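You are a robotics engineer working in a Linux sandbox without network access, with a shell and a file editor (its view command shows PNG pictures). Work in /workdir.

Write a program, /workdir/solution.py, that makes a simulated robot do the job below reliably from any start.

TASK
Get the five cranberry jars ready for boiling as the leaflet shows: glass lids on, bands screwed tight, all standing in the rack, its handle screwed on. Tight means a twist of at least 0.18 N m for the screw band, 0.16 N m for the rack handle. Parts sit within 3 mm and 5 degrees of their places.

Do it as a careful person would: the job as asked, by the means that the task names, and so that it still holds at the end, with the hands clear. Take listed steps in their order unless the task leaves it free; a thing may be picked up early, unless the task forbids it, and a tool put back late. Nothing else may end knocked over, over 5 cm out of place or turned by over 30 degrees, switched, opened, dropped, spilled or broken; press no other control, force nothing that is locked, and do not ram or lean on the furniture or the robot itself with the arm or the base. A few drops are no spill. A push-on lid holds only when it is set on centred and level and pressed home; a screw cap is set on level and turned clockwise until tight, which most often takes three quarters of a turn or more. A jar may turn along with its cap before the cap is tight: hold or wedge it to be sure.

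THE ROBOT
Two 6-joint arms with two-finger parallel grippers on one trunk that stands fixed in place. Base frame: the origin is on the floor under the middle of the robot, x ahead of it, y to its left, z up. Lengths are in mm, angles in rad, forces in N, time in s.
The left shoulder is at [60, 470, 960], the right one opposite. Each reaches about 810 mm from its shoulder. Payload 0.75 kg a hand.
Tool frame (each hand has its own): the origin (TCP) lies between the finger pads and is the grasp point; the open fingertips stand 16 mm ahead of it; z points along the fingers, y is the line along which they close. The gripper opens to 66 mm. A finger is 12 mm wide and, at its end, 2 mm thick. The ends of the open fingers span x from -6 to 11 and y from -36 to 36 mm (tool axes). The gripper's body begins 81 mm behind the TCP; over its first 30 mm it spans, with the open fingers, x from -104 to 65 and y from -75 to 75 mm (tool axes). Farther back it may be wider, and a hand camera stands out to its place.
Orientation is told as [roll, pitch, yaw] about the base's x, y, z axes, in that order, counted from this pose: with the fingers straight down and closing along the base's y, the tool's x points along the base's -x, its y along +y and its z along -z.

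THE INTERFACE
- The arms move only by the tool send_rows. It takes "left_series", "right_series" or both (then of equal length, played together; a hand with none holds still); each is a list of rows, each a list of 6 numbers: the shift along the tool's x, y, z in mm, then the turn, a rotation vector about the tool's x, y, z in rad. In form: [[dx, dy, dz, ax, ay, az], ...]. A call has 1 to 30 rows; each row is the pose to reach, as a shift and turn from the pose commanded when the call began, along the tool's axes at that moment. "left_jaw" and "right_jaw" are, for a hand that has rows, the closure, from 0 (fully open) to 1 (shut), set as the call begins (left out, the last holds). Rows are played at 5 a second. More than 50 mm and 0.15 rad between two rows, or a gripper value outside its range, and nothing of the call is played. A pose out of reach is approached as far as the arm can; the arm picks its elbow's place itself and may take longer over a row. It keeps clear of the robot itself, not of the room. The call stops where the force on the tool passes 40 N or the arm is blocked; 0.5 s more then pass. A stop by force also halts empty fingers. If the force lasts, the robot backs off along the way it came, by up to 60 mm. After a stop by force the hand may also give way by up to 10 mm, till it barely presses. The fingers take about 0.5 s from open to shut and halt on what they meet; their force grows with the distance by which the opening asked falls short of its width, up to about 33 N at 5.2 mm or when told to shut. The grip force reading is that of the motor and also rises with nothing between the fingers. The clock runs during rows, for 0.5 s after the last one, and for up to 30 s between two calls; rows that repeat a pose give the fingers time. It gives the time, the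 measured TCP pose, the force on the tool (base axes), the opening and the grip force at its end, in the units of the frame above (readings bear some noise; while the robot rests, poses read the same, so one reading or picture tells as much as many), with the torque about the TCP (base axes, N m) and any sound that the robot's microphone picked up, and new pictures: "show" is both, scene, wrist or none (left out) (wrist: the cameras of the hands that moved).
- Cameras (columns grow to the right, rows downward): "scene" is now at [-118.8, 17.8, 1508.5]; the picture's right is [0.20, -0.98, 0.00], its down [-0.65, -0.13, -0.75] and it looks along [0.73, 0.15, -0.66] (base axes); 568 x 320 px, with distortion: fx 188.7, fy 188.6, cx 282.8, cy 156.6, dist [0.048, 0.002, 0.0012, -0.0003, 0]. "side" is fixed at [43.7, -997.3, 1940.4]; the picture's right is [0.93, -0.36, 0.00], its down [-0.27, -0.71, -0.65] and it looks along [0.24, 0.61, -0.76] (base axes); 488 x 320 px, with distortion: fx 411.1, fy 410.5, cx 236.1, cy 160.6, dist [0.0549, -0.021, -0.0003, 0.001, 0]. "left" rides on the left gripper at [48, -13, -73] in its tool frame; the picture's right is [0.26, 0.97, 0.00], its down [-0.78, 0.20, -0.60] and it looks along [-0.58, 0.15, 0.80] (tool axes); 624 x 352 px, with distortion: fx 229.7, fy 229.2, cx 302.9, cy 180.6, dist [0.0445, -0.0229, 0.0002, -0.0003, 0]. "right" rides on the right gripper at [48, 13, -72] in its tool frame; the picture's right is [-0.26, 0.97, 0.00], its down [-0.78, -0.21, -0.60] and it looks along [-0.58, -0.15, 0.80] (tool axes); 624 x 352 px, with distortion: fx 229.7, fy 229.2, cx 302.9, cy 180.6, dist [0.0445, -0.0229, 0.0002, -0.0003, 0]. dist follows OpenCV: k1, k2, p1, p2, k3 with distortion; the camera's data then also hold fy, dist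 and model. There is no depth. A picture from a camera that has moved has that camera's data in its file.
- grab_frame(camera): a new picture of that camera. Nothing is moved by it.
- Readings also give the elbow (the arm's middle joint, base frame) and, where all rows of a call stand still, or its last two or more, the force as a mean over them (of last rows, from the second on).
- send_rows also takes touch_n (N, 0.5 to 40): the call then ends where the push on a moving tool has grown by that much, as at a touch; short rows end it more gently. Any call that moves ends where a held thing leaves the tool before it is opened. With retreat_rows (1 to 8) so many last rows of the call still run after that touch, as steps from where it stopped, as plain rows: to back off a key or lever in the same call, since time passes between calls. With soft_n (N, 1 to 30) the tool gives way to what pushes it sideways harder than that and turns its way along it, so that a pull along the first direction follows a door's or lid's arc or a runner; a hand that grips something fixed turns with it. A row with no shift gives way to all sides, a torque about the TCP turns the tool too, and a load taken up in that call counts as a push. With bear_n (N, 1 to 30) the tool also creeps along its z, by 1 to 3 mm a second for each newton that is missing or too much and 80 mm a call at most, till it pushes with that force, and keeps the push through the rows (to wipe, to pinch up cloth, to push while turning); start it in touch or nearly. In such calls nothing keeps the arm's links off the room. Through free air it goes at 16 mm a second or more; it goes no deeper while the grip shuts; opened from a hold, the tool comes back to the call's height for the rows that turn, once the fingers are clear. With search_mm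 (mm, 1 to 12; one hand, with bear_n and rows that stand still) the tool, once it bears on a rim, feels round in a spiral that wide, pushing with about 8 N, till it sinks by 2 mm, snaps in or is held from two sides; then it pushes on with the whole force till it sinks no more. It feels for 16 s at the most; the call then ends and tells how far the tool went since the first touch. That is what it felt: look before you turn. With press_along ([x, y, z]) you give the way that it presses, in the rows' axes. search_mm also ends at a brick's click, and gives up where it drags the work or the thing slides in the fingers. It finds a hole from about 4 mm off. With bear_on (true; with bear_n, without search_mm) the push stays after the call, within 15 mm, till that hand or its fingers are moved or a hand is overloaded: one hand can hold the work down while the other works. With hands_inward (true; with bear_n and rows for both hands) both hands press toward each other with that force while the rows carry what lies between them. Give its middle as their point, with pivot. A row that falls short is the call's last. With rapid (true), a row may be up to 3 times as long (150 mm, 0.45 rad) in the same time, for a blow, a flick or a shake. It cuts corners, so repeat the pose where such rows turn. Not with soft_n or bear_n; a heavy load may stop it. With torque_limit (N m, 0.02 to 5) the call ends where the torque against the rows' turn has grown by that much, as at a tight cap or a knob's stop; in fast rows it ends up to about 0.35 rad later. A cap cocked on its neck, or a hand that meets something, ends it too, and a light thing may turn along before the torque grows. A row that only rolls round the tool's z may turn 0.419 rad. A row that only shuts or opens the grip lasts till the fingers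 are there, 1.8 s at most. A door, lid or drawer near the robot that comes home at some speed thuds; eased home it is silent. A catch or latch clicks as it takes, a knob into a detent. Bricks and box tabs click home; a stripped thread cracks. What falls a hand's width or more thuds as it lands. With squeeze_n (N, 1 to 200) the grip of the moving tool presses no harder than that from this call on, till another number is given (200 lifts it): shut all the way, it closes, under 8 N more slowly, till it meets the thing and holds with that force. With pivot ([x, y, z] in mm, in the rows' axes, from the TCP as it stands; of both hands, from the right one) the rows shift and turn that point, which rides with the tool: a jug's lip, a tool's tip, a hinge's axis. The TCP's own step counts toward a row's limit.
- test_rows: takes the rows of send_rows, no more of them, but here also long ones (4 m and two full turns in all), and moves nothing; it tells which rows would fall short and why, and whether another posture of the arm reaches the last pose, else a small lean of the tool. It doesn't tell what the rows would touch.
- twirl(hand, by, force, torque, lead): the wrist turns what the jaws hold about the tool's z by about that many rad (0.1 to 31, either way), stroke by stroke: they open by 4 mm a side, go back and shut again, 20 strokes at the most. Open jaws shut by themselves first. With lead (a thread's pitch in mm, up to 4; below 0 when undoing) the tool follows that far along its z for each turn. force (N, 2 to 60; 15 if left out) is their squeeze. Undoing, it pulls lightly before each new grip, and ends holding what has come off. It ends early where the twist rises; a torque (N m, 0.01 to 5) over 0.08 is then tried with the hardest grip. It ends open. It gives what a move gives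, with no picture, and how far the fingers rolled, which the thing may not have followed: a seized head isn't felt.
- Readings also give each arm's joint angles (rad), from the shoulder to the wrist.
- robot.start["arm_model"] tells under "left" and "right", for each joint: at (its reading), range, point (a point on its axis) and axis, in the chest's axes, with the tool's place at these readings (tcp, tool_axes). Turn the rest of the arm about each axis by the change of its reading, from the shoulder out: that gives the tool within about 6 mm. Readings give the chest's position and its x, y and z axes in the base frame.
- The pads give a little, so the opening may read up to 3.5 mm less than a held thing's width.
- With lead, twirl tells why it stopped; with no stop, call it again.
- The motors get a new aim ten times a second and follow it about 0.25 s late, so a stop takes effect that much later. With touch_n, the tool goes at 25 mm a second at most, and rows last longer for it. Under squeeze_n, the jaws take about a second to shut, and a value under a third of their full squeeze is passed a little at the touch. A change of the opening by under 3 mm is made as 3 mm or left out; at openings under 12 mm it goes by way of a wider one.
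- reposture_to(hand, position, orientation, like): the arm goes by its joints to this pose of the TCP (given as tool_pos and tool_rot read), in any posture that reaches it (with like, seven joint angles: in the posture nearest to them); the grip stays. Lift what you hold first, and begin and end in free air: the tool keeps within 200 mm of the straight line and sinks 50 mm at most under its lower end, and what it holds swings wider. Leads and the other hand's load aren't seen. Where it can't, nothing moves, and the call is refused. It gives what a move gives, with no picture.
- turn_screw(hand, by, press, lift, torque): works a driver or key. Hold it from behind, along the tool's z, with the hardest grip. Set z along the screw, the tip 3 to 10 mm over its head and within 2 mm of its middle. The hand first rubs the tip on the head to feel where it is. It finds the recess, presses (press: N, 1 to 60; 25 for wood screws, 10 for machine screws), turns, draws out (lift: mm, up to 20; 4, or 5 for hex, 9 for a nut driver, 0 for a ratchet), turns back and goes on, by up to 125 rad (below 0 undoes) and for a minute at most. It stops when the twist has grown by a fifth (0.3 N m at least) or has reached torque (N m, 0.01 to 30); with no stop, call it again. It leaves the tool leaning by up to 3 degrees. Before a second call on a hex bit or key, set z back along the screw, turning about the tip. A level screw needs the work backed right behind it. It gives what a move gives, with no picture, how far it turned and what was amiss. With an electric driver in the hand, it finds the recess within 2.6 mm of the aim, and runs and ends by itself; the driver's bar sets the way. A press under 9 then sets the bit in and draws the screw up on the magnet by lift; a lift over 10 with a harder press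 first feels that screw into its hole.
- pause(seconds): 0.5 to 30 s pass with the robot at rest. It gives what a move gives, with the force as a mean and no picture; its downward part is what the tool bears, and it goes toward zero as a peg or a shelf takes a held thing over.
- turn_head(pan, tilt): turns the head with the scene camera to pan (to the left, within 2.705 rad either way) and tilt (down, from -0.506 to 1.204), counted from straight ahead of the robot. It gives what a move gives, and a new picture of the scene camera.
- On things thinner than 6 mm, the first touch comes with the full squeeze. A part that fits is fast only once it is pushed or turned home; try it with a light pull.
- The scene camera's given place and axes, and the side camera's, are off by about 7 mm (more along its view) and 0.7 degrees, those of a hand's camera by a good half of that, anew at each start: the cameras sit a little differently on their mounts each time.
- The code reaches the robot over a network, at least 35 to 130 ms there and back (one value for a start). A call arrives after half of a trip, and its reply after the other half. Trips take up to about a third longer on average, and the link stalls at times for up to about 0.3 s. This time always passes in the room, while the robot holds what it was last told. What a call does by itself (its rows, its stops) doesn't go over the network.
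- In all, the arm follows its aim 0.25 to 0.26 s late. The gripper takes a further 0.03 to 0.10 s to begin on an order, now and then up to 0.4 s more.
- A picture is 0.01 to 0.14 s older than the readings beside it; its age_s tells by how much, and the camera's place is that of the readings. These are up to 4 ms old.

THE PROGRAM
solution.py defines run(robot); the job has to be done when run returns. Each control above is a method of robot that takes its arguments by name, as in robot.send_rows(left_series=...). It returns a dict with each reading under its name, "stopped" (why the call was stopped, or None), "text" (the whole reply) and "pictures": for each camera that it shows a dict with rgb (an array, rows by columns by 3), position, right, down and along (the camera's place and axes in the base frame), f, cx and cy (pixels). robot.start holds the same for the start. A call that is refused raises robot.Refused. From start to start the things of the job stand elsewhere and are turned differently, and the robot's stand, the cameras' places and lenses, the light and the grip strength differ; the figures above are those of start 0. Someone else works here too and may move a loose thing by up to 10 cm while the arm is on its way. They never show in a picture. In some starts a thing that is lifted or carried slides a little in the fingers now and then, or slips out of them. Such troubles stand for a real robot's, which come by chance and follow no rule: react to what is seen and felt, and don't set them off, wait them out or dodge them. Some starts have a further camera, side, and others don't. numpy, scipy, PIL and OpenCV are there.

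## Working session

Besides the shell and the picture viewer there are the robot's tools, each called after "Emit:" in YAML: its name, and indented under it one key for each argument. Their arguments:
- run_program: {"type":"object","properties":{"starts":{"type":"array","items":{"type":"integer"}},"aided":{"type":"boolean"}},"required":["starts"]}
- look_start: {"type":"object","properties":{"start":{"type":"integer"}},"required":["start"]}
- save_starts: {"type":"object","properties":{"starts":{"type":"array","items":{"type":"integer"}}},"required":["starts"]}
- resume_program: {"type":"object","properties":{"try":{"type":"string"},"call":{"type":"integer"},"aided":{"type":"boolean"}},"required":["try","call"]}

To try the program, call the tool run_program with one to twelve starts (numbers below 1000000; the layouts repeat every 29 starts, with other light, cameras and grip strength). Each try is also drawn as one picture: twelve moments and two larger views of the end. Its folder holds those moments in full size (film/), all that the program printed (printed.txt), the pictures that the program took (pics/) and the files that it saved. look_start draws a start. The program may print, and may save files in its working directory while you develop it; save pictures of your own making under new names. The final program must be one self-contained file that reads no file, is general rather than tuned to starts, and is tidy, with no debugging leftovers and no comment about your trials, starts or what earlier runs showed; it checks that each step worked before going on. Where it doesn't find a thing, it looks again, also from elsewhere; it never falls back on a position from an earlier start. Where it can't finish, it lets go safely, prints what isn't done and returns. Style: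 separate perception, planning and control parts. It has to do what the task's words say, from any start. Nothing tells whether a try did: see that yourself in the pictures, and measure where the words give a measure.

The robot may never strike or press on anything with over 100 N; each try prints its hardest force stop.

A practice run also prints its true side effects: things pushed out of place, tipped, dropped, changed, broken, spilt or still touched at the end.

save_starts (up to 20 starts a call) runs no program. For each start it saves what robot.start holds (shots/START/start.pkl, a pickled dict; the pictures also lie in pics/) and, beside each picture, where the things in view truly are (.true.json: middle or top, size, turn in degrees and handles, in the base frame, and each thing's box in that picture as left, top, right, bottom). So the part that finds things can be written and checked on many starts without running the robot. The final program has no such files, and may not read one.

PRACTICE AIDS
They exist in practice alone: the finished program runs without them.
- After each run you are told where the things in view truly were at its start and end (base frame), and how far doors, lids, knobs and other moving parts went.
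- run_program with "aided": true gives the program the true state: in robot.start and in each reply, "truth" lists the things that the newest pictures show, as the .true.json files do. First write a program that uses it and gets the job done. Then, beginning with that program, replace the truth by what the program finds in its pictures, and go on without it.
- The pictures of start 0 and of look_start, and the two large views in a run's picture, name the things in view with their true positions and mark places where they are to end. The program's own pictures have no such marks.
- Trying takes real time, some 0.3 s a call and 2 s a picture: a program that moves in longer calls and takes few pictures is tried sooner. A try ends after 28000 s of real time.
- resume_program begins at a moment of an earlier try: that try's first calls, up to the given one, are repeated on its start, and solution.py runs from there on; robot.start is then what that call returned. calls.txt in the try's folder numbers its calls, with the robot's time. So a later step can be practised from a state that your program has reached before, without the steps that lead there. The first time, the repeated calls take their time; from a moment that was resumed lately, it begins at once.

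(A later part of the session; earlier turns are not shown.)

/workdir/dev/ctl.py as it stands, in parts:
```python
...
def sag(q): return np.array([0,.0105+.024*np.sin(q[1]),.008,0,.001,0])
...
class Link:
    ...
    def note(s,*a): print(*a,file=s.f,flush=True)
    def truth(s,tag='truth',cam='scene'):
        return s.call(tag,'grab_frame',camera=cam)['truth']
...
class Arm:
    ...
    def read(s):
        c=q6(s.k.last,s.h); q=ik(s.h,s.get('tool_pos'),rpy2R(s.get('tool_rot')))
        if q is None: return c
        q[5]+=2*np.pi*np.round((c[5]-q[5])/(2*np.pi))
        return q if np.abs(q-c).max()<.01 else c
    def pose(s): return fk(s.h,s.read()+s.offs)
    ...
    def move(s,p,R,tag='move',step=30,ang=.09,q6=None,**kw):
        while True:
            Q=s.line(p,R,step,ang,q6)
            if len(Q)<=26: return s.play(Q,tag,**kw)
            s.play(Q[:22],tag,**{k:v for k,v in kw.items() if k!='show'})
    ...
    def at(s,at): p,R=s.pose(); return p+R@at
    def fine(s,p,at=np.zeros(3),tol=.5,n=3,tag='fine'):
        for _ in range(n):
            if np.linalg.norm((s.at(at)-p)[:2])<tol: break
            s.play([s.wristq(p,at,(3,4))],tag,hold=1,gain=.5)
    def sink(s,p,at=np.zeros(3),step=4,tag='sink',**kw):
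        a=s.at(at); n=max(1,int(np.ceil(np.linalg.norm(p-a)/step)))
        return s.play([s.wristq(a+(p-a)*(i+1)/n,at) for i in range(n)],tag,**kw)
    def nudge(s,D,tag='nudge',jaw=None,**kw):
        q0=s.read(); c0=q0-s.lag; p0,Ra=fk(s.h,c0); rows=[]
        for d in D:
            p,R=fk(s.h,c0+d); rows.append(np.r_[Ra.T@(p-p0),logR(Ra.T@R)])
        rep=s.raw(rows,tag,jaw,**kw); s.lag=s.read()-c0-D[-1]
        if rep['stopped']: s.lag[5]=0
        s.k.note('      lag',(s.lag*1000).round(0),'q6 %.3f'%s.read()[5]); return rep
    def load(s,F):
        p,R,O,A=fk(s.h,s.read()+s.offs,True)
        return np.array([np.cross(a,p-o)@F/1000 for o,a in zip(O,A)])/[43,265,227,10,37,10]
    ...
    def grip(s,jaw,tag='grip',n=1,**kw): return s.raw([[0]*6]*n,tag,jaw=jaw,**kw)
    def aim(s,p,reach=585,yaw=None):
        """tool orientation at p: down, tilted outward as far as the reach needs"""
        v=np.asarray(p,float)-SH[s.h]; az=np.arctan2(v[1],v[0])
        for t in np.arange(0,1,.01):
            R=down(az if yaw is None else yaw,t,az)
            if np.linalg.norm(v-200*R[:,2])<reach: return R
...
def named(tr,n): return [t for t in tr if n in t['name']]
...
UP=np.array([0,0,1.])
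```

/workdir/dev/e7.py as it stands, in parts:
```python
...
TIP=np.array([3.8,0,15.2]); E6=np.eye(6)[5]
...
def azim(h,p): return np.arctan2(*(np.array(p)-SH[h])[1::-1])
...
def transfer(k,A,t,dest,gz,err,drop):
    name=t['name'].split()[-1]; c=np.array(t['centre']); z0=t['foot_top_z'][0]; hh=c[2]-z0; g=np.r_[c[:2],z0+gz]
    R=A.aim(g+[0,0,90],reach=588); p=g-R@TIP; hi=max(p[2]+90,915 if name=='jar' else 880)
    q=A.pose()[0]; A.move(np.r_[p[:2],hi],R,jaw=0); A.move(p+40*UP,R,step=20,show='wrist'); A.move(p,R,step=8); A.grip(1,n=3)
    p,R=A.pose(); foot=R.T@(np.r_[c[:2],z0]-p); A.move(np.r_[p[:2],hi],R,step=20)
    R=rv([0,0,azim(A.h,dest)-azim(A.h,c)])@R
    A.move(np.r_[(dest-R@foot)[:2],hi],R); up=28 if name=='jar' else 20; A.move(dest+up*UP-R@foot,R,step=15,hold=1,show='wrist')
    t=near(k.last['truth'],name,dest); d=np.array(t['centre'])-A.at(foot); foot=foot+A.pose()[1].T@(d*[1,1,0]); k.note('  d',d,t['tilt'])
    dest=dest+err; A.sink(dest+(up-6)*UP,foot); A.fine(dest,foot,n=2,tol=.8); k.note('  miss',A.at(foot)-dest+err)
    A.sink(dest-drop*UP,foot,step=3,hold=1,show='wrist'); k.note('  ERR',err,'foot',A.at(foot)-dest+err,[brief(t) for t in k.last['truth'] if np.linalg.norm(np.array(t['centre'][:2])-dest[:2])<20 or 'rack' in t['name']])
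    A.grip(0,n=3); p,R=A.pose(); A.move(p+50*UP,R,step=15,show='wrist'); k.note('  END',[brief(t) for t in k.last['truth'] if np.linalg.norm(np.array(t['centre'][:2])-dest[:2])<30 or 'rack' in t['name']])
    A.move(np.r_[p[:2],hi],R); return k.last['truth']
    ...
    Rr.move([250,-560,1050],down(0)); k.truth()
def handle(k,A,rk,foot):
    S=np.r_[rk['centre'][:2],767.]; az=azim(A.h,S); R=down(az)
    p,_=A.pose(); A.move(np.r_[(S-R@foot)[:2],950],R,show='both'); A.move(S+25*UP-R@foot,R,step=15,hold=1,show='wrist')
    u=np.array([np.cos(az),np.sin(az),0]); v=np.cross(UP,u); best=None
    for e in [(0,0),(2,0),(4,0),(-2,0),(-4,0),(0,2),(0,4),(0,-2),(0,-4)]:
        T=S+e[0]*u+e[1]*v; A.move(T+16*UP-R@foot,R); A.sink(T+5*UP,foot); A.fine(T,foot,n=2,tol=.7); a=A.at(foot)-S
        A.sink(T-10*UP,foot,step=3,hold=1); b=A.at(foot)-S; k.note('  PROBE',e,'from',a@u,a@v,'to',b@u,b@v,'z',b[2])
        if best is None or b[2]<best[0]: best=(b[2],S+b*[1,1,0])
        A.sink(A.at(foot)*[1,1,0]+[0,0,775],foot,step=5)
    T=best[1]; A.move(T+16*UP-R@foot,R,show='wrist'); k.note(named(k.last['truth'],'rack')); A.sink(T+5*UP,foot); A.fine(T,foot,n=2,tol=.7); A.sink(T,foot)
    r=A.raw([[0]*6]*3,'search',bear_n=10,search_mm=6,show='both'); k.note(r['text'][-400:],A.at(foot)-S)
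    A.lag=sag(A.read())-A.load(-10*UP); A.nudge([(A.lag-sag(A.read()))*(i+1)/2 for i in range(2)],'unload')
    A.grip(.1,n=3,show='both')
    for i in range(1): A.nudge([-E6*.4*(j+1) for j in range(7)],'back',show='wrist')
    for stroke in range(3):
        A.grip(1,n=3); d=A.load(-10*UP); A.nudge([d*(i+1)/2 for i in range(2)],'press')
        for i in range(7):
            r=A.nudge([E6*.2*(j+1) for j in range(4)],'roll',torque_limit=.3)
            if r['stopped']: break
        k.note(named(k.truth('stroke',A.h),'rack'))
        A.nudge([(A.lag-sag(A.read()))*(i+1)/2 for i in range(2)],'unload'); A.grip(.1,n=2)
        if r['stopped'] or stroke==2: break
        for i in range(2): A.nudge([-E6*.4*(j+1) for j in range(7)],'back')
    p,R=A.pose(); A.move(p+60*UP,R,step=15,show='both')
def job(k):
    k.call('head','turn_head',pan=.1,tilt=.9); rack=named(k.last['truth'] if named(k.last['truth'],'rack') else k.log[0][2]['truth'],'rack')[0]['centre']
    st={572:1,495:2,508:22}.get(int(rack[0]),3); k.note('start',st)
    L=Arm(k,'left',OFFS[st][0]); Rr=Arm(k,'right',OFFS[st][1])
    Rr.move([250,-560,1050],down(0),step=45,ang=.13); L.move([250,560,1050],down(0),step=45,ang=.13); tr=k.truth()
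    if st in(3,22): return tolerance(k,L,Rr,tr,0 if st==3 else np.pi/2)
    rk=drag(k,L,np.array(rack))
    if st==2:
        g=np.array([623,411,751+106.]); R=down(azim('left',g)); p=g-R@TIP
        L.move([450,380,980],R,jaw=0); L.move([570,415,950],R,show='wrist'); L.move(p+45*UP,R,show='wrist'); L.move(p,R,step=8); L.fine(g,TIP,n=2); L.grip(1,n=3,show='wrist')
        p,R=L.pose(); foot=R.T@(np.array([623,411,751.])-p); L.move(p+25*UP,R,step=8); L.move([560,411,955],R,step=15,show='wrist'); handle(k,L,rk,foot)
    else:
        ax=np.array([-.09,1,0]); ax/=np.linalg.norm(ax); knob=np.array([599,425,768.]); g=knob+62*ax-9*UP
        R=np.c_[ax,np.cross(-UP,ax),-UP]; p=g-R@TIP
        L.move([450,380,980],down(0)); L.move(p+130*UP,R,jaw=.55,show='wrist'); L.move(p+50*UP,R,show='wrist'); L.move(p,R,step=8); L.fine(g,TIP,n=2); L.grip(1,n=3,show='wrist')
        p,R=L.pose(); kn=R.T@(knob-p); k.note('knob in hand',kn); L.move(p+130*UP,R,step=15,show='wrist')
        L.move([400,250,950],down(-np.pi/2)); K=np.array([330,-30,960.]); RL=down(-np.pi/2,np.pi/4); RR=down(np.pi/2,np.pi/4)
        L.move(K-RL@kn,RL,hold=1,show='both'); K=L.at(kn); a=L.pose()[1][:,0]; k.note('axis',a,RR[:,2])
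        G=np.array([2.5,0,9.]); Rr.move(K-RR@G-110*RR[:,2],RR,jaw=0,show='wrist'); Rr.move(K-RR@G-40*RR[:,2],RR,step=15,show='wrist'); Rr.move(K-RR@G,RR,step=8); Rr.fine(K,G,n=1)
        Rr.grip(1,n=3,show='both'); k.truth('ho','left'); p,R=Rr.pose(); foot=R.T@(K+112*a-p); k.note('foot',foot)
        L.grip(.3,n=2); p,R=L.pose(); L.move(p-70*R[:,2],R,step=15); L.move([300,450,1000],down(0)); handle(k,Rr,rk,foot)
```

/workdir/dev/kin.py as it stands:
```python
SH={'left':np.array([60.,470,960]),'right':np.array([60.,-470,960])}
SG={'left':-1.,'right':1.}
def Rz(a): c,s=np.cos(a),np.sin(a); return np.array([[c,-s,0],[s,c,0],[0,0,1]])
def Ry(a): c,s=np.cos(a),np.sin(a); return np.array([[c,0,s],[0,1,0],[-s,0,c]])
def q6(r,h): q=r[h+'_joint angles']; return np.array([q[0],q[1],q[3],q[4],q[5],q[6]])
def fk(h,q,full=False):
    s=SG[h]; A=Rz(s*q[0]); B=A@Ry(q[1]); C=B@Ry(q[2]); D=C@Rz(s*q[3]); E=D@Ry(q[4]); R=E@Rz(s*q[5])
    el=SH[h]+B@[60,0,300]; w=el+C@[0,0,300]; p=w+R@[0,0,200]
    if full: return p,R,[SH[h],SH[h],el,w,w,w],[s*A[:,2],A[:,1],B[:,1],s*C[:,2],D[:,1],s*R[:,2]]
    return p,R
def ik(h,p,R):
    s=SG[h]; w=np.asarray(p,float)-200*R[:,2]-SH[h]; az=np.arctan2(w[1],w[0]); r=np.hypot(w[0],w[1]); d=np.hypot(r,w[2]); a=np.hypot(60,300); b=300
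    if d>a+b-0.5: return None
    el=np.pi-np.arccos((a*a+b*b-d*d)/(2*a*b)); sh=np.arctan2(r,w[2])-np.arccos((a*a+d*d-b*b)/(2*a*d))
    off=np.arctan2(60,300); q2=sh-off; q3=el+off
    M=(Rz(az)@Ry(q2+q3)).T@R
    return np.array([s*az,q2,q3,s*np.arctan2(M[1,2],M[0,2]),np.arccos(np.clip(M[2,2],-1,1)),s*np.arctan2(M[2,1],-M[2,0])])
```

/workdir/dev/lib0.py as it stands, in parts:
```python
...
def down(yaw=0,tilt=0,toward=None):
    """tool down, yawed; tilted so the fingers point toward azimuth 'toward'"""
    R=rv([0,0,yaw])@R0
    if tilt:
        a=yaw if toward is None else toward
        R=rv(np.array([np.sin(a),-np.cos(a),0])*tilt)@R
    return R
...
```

View /workdir/view/a.png

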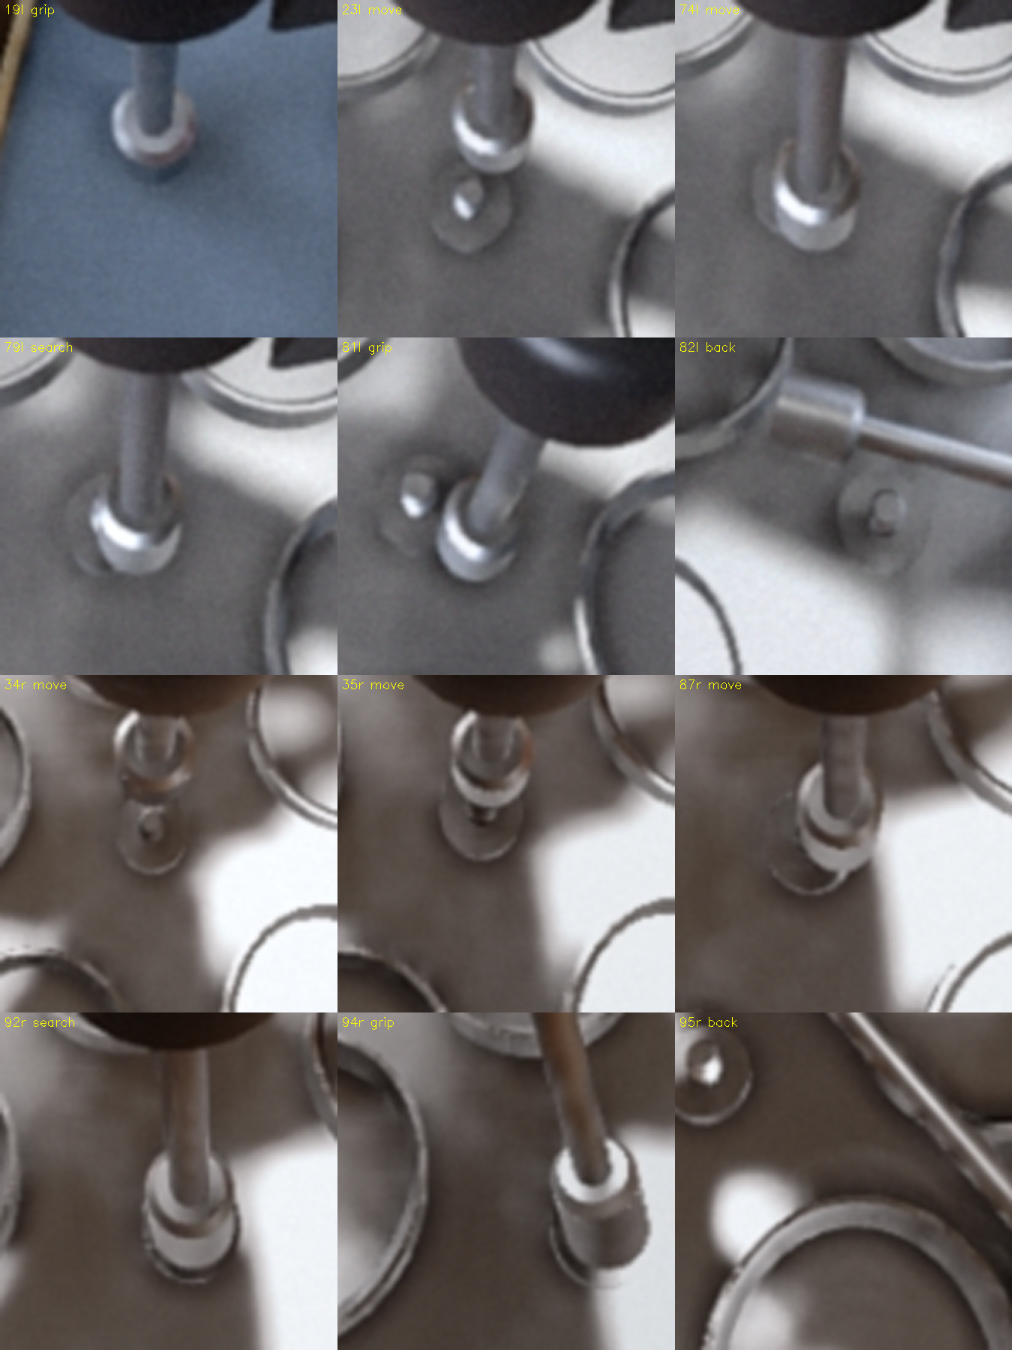

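```bash
cd /workdir
python3 - <<'E'
s=open('/workdir/dev/e7.py').read()
s=s.replace("R=A.aim(g+[0,0,90],reach=588); p=g-R@TIP;","far=max(np.linalg.norm((x-SH[A.h])[:2]) for x in (g,dest)); a=azim(A.h,g); R=A.aim(SH[A.h]*[1,1,0]+[far*np.cos(a),far*np.sin(a),915 if name=='jar' else 880],reach=590); p=g-R@TIP;")
a=s.index("def handle("); b=s.index("def job(")
s=s[:a]+'''def handle(k,A,rk,foot):
    S=np.r_[rk['centre'][:2],767.]; az=azim(A.h,S); R=down(az+2.85)
    A.move([300,-SG[A.h]*170,930],down(az)); A.move([300,-SG[A.h]*170,930],R,q6=-SG[A.h]*2.85,show='wrist')
    A.move(np.r_[(S-R@foot)[:2],950],R); A.move(S+25*UP-R@foot,R,step=15,hold=1,show='wrist')
    u=np.array([np.cos(az),np.sin(az),0]); v=np.cross(UP,u); E=E6*SG[A.h]
    for e in [(0,0)]+[(r*np.cos(a),r*np.sin(a)) for r,n in((2.5,6),(5,10)) for a in np.arange(n)*6.283/n]:
        T=S+e[0]*u+e[1]*v; A.move(T+14*UP-R@foot,R); A.sink(T+5*UP,foot); A.fine(T,foot,n=2,tol=.8); a=A.at(foot)-S; k.truth('probe',A.h)
        r=A.sink(T-9*UP,foot,step=1.5,touch_n=3); b=A.at(foot)-S; k.note('  PROBE',np.array(e),'from',np.array([a@u,a@v,a[2]]),'to',np.array([b@u,b@v,b[2]]))
        if b[2]<-4: break
    else: return
    k.truth('in',A.h)
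    for stroke in range(4):
        if stroke: A.grip(1,n=3)
        d=A.load(-8*UP); A.nudge([d*(i+1)/2 for i in range(2)],'press')
        for i in range(7):
            r=A.nudge([E*.2*(j+1) for j in range(4)],'roll',torque_limit=.25)
            if r['stopped']: break
        k.note(named(k.truth('stroke',A.h),'rack'))
        A.nudge([(A.lag-sag(A.read()))*(i+1)/2 for i in range(2)],'unload'); A.grip(.1,n=2,show='wrist')
        if r['stopped'] or stroke==3: break
        for i in range(2): A.nudge([-E*.4*(j+1) for j in range(7)],'back')
        A.fine(S,n=2)
    p,R=A.pose(); A.move(p+60*UP,R,step=15,show='both')
'''+s[b:]
s=s.replace("foot=R.T@(np.array([623,411,751.])-p);","foot=R.T@(np.array([623,411,751.])-p)+[0,-3,0];").replace("foot=R.T@(K+112*a-p)","foot=R.T@(K+119*a-p)")
open('/workdir/dev/e7.py','w').write(s)
E
python3 - <<'E'
import sys; sys.path.insert(0,'/workdir/dev')
exec(open('/workdir/dev/lib0.py').read()); exec(open('/workdir/dev/kin.py').read())
for h in SH:
    p=np.array([300,0,900.]); az=np.arctan2(*(p-SH[h])[1::-1]); print(h,ik(h,p,down(az+2.85)))
E
cat dev/lib0.py dev/kin.py dev/ctl.py dev/e7.py > solution.py
```

```text
left [ 1.09867434  0.67017962  1.09465004 -0.          1.376763    2.85      ]
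right [ 1.09867434  0.67017962  1.09465004  0.          1.376763   -2.85      ]
```

```bash
cd /workdir && ls && ls dev runs && wc -l dev/*.py
```

```text
dev
pics
runs
shots
solution.py
start0
view
dev:
ctl.py
e1.py
e2.py
e3.py
e4.py
e5.py
e6.py
e7.py
geo.py
kin.py
lib0.py
lp.py
mont.py
poses.pkl
poses2.pkl
t1.py
t10.py
t11.py
t12.py
t13.py
t14.py
t15.py
t2.py
t3.py
t4.py
t5.py
t6.py
t7.py
t8.py
t9.py

runs:
003_start7
004_start7
005_start1
005_start2
005_start22
005_start3
006_start1
006_start2
006_start22
007_start1
008_start1
009_start1
010_start1
011_start1
012_start1
012_start2
012_start22
012_start3
  103 dev/ctl.py
   20 dev/e1.py
   24 dev/e2.py
   33 dev/e3.py
   36 dev/e4.py
   26 dev/e5.py
   29 dev/e6.py
   84 dev/e7.py
  149 dev/geo.py
   17 dev/kin.py
   43 dev/lib0.py
   15 dev/lp.py
   20 dev/mont.py
   10 dev/t1.py
   34 dev/t10.py
   15 dev/t11.py
   16 dev/t12.py
   20 dev/t13.py
   12 dev/t14.py
   19 dev/t15.py
   10 dev/t2.py
   20 dev/t3.py
   22 dev/t4.py
   25 dev/t5.py
   38 dev/t6.py
   53 dev/t7.py
   34 dev/t8.py
   29 dev/t9.py
  956 total
```

```bash
cd /workdir && cat dev/lib0.py dev/kin.py dev/ctl.py
```

```text
import numpy as np, cv2, pickle, time, json
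from scipy.spatial.transform import Rotation as Rot
R0=np.diag([-1.,1,-1])
def rv(v): return Rot.from_rotvec(np.asarray(v,float)).as_matrix()
def logR(R): return Rot.from_matrix(R).as_rotvec()
def rpy2R(r): return Rot.from_euler('xyz',r).as_matrix()@R0
def R2rpy(R): return Rot.from_matrix(R@R0).as_euler('xyz')
def down(yaw=0,tilt=0,toward=None):
    """tool down, yawed; tilted so the fingers point toward azimuth 'toward'"""
    R=rv([0,0,yaw])@R0
    if tilt:
        a=yaw if toward is None else toward
        R=rv(np.array([np.sin(a),-np.cos(a),0])*tilt)@R
    return R
class Ex:
    def __init__(s,robot):
        s.r=robot; s.last=robot.start; s.log=[]; s.keep('start',robot.start)
    def keep(s,tag,rep):
        s.last={**s.last,**rep}
        s.log.append((tag,rep))
        return rep
    def pose(s,h): return np.array(s.last[h+'_tool_pos']),rpy2R(s.last[h+'_tool_rot'])
    def rows(s,h,p,R,step=40,ang=0.12,n=None):
        p0,Rc=s.pose(h)
        d=Rc.T@(np.asarray(p,float)-p0); w=logR(Rc.T@R)
        n=n or max(1,int(np.ceil(max(np.linalg.norm(d)/step,np.linalg.norm(w)/ang))))
        return [list(map(float,np.r_[d,w]*(k+1)/n)) for k in range(n)]
    def send(s,h,rows,tag='',**kw):
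        if 'jaw' in kw: kw[h+'_jaw']=kw.pop('jaw')
        t=time.time()
        rep=s.r.send_rows(**{h+'_series':rows},**kw)
        s.keep(tag,rep); s.show(h,tag,rep,time.time()-t); return rep
    def show(s,h,tag,rep,dt=0):
        print(tag,h,'t',rep.get('clock'),'pos',rep[h+'_tool_pos'],'rot',rep[h+'_tool_rot'],'F',rep[h+'_wrist_force'],'T',rep[h+'_wrist_torque'],'w',rep[h+'_grip_width'],rep[h+'_grasp_force'],'stop',rep['stopped'],'(%.1fs)'%dt)
    def go(s,h,p,R,tag='go',step=40,ang=0.12,**kw):
        rows=s.rows(h,p,R,step,ang)
        if len(rows)>30:
            s.send(h,rows[:25],tag); rows=s.rows(h,p,R,step,ang)
        return s.send(h,rows,tag,**kw)
    def pic(s,cam,tag=''):
        t=time.time(); rep=s.r.grab_frame(camera=cam); s.keep(tag,rep); print('pic',cam,tag,'%.1fs'%(time.time()-t)); return rep
    def save(s,name='log.pkl'):
        pickle.dump(s.log,open(name,'wb'))
SH={'left':np.array([60.,470,960]),'right':np.array([60.,-470,960])}
SG={'left':-1.,'right':1.}
def Rz(a): c,s=np.cos(a),np.sin(a); return np.array([[c,-s,0],[s,c,0],[0,0,1]])
def Ry(a): c,s=np.cos(a),np.sin(a); return np.array([[c,0,s],[0,1,0],[-s,0,c]])
def q6(r,h): q=r[h+'_joint angles']; return np.array([q[0],q[1],q[3],q[4],q[5],q[6]])
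def fk(h,q,full=False):
    s=SG[h]; A=Rz(s*q[0]); B=A@Ry(q[1]); C=B@Ry(q[2]); D=C@Rz(s*q[3]); E=D@Ry(q[4]); R=E@Rz(s*q[5])
    el=SH[h]+B@[60,0,300]; w=el+C@[0,0,300]; p=w+R@[0,0,200]
    if full: return p,R,[SH[h],SH[h],el,w,w,w],[s*A[:,2],A[:,1],B[:,1],s*C[:,2],D[:,1],s*R[:,2]]
    return p,R
def ik(h,p,R):
    s=SG[h]; w=np.asarray(p,float)-200*R[:,2]-SH[h]; az=np.arctan2(w[1],w[0]); r=np.hypot(w[0],w[1]); d=np.hypot(r,w[2]); a=np.hypot(60,300); b=300
    if d>a+b-0.5: return None
    el=np.pi-np.arccos((a*a+b*b-d*d)/(2*a*b)); sh=np.arctan2(r,w[2])-np.arccos((a*a+d*d-b*b)/(2*a*d))
    off=np.arctan2(60,300); q2=sh-off; q3=el+off
    M=(Rz(az)@Ry(q2+q3)).T@R
    return np.array([s*az,q2,q3,s*np.arctan2(M[1,2],M[0,2]),np.arccos(np.clip(M[2,2],-1,1)),s*np.arctan2(M[2,1],-M[2,0])])
def ikc(h,p,R,near=None):
    q=ik(h,p,R)
    if q is None: raise ValueError('out of reach %s'%np.round(p))
    if near is not None: q[5]+=2*np.pi*np.round((near[5]-q[5])/(2*np.pi))
    return q
def sag(q): return np.array([0,.0105+.024*np.sin(q[1]),.008,0,.001,0])
def band(q): return np.array([.004,.55*sag(q)[1],.008,.0025,.002,.0065])
class Link:
    def __init__(s,robot):
        s.r=robot; s.t0=time.time(); s.last=dict(robot.start); s.log=[('start',{},robot.start)]; s.f=open('trace.txt','w')
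    def call(s,tag,name,**kw):
        rep=getattr(s.r,name)(**kw); s.last.update(rep); s.log.append((tag,kw,rep)); return rep
    def note(s,*a): print(*a,file=s.f,flush=True)
    def truth(s,tag='truth',cam='scene'):
        return s.call(tag,'grab_frame',camera=cam)['truth']
    def save(s): pickle.dump(s.log,open('log.pkl','wb'))
class Arm:
    def __init__(s,link,h,offs):
        s.k=link; s.h=h; s.offs=np.array(offs,float); s.q=s.read(); s.lag=sag(s.q)
    def get(s,n): return s.k.last[s.h+'_'+n]
    def read(s):
        c=q6(s.k.last,s.h); q=ik(s.h,s.get('tool_pos'),rpy2R(s.get('tool_rot')))
        if q is None: return c
        q[5]+=2*np.pi*np.round((c[5]-q[5])/(2*np.pi))
        return q if np.abs(q-c).max()<.01 else c
    def pose(s): return fk(s.h,s.read()+s.offs)
    def show(s,tag,rep):
        p,R=s.pose()
        s.k.note('%d %s %s t%.1f (%.0f)'%(len(s.k.log)-1,tag,s.h[0],rep['clock'],time.time()-s.k.t0),'p',p.round(1),'rpy',R2rpy(R).round(3),'F',s.get('wrist_force'),'T',s.get('wrist_torque'),'w',s.get('grip_width'),s.get('grasp_force'),'' if not rep['stopped'] else 'STOP '+str(rep['stopped']))
    def play(s,Q,tag='',jaw=None,hold=0,gain=.8,**kw):
        """Q: true joint targets"""
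        q0=s.read(); c0=q0-s.lag; p0,R0_=fk(s.h,c0); prev=q0; u=s.lag-sag(q0); rows=[]; way=np.zeros(6)
        Q=[q-s.offs for q in Q]
        for q in Q:
            go=np.abs(q-prev)>.0012; d=np.sign(q-prev); way=np.where(go,d,way); prev=np.where(go,q,prev)
            u=np.where(go,u+gain*(-d*band(q)-u),u); c=prev-sag(q)-u
            p,R=fk(s.h,c); rows.append(np.r_[R0_.T@(p-p0),logR(R0_.T@R)].tolist())
        rows+=rows[-1:]*hold
        if jaw is not None: kw[s.h+'_jaw']=jaw
        rep=s.k.call(tag,'send_rows',**{s.h+'_series':rows},**kw)
        q=s.read(); b=band(q); u=np.clip(q-c-sag(q),-b,b)
        moved=np.abs(q-q0)>.002
        s.lag=sag(q)+np.where(moved&(way!=0),-way*b,u)
        s.show(tag,rep); return rep
    def line(s,p,R,step=30,ang=.09,q6=None):
        q=s.read()+s.offs; p0,Ra=fk(s.h,q); p=np.asarray(p,float); q1=ikc(s.h,p,R)
        if q6 is not None: q1[5]+=2*np.pi*np.round((q6-q1[5])/(2*np.pi))
        w=logR(Ra.T@R); axis=np.cross(Ra[:,2],R[:,2])
        n=max(1,int(np.ceil(max(np.linalg.norm(p-p0)/step,(abs(q1[5]-q[5])+abs(q1[0]-q[0])+np.linalg.norm(axis))/ang))))
        Q=[]
        for t in np.arange(1,n+1)/n:
            z=Ra[:,2]*(1-t)+R[:,2]*t; z/=np.linalg.norm(z); x=np.cross([0,1,0],z); x/=np.linalg.norm(x)
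            qq=ikc(s.h,p0+(p-p0)*t,np.c_[x,np.cross(z,x),z]); qq[5]=q[5]+(q1[5]-q[5])*t; Q.append(qq)
        return Q
    def move(s,p,R,tag='move',step=30,ang=.09,q6=None,**kw):
        while True:
            Q=s.line(p,R,step,ang,q6)
            if len(Q)<=26: return s.play(Q,tag,**kw)
            s.play(Q[:22],tag,**{k:v for k,v in kw.items() if k!='show'})
    def settle(s,p,R,tol=.8,n=4,tag='settle'):
        for _ in range(n):
            p0,Ra=s.pose()
            if np.linalg.norm(p0-p)<tol and np.linalg.norm(logR(Ra.T@R))<.008: break
            s.play([ikc(s.h,p,R,s.read())],tag,hold=1)
    def wristq(s,p,at,free=(1,3,4)):
        q=s.read()+s.offs; free=list(free)
        for _ in range(3):
            t,R,O,A=fk(s.h,q,True); t=t+R@at; J=np.array([np.cross(A[j],t-O[j]) for j in free]).T
            q[free]+=np.linalg.solve(J[:len(free)],(p-t)[:len(free)])
        return q
    def at(s,at): p,R=s.pose(); return p+R@at
    def fine(s,p,at=np.zeros(3),tol=.5,n=3,tag='fine'):
        for _ in range(n):
            if np.linalg.norm((s.at(at)-p)[:2])<tol: break
            s.play([s.wristq(p,at,(3,4))],tag,hold=1,gain=.5)
    def sink(s,p,at=np.zeros(3),step=4,tag='sink',**kw):
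        a=s.at(at); n=max(1,int(np.ceil(np.linalg.norm(p-a)/step)))
        return s.play([s.wristq(a+(p-a)*(i+1)/n,at) for i in range(n)],tag,**kw)
    def nudge(s,D,tag='nudge',jaw=None,**kw):
        q0=s.read(); c0=q0-s.lag; p0,Ra=fk(s.h,c0); rows=[]
        for d in D:
            p,R=fk(s.h,c0+d); rows.append(np.r_[Ra.T@(p-p0),logR(Ra.T@R)])
        rep=s.raw(rows,tag,jaw,**kw); s.lag=s.read()-c0-D[-1]
        if rep['stopped']: s.lag[5]=0
        s.k.note('      lag',(s.lag*1000).round(0),'q6 %.3f'%s.read()[5]); return rep
    def load(s,F):
        p,R,O,A=fk(s.h,s.read()+s.offs,True)
        return np.array([np.cross(a,p-o)@F/1000 for o,a in zip(O,A)])/[43,265,227,10,37,10]
    def raw(s,rows,tag='raw',jaw=None,**kw):
        if jaw is not None: kw[s.h+'_jaw']=jaw
        rep=s.k.call(tag,'send_rows',**{s.h+'_series':[list(map(float,r)) for r in rows]},**kw); s.show(tag,rep); return rep
    def grip(s,jaw,tag='grip',n=1,**kw): return s.raw([[0]*6]*n,tag,jaw=jaw,**kw)
    def aim(s,p,reach=585,yaw=None):
        """tool orientation at p: down, tilted outward as far as the reach needs"""
        v=np.asarray(p,float)-SH[s.h]; az=np.arctan2(v[1],v[0])
        for t in np.arange(0,1,.01):
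            R=down(az if yaw is None else yaw,t,az)
            if np.linalg.norm(v-200*R[:,2])<reach: return R
OFFS={1:([-.022,.006,-.007,.039,.023,-.003],[-.007,.004,-.007,.006,.021,-.015]),2:([.002,-.012,.017,.007,-.025,-.098],[-.022,-.007,.007,.06,-.003,-.041]),
3:([-.017,.004,-.007,.029,.021,.023],[.003,-.014,.02,-.002,-.024,-.023]),22:([.003,.008,-.014,-.017,.02,.002],[-.015,-.003,.001,.037,.007,-.021])}
def named(tr,n): return [t for t in tr if n in t['name']]
def brief(t): return t['name'].split()[-1],t['centre'],t.get('yaw'),t.get('tilt')
UP=np.array([0,0,1.])
```

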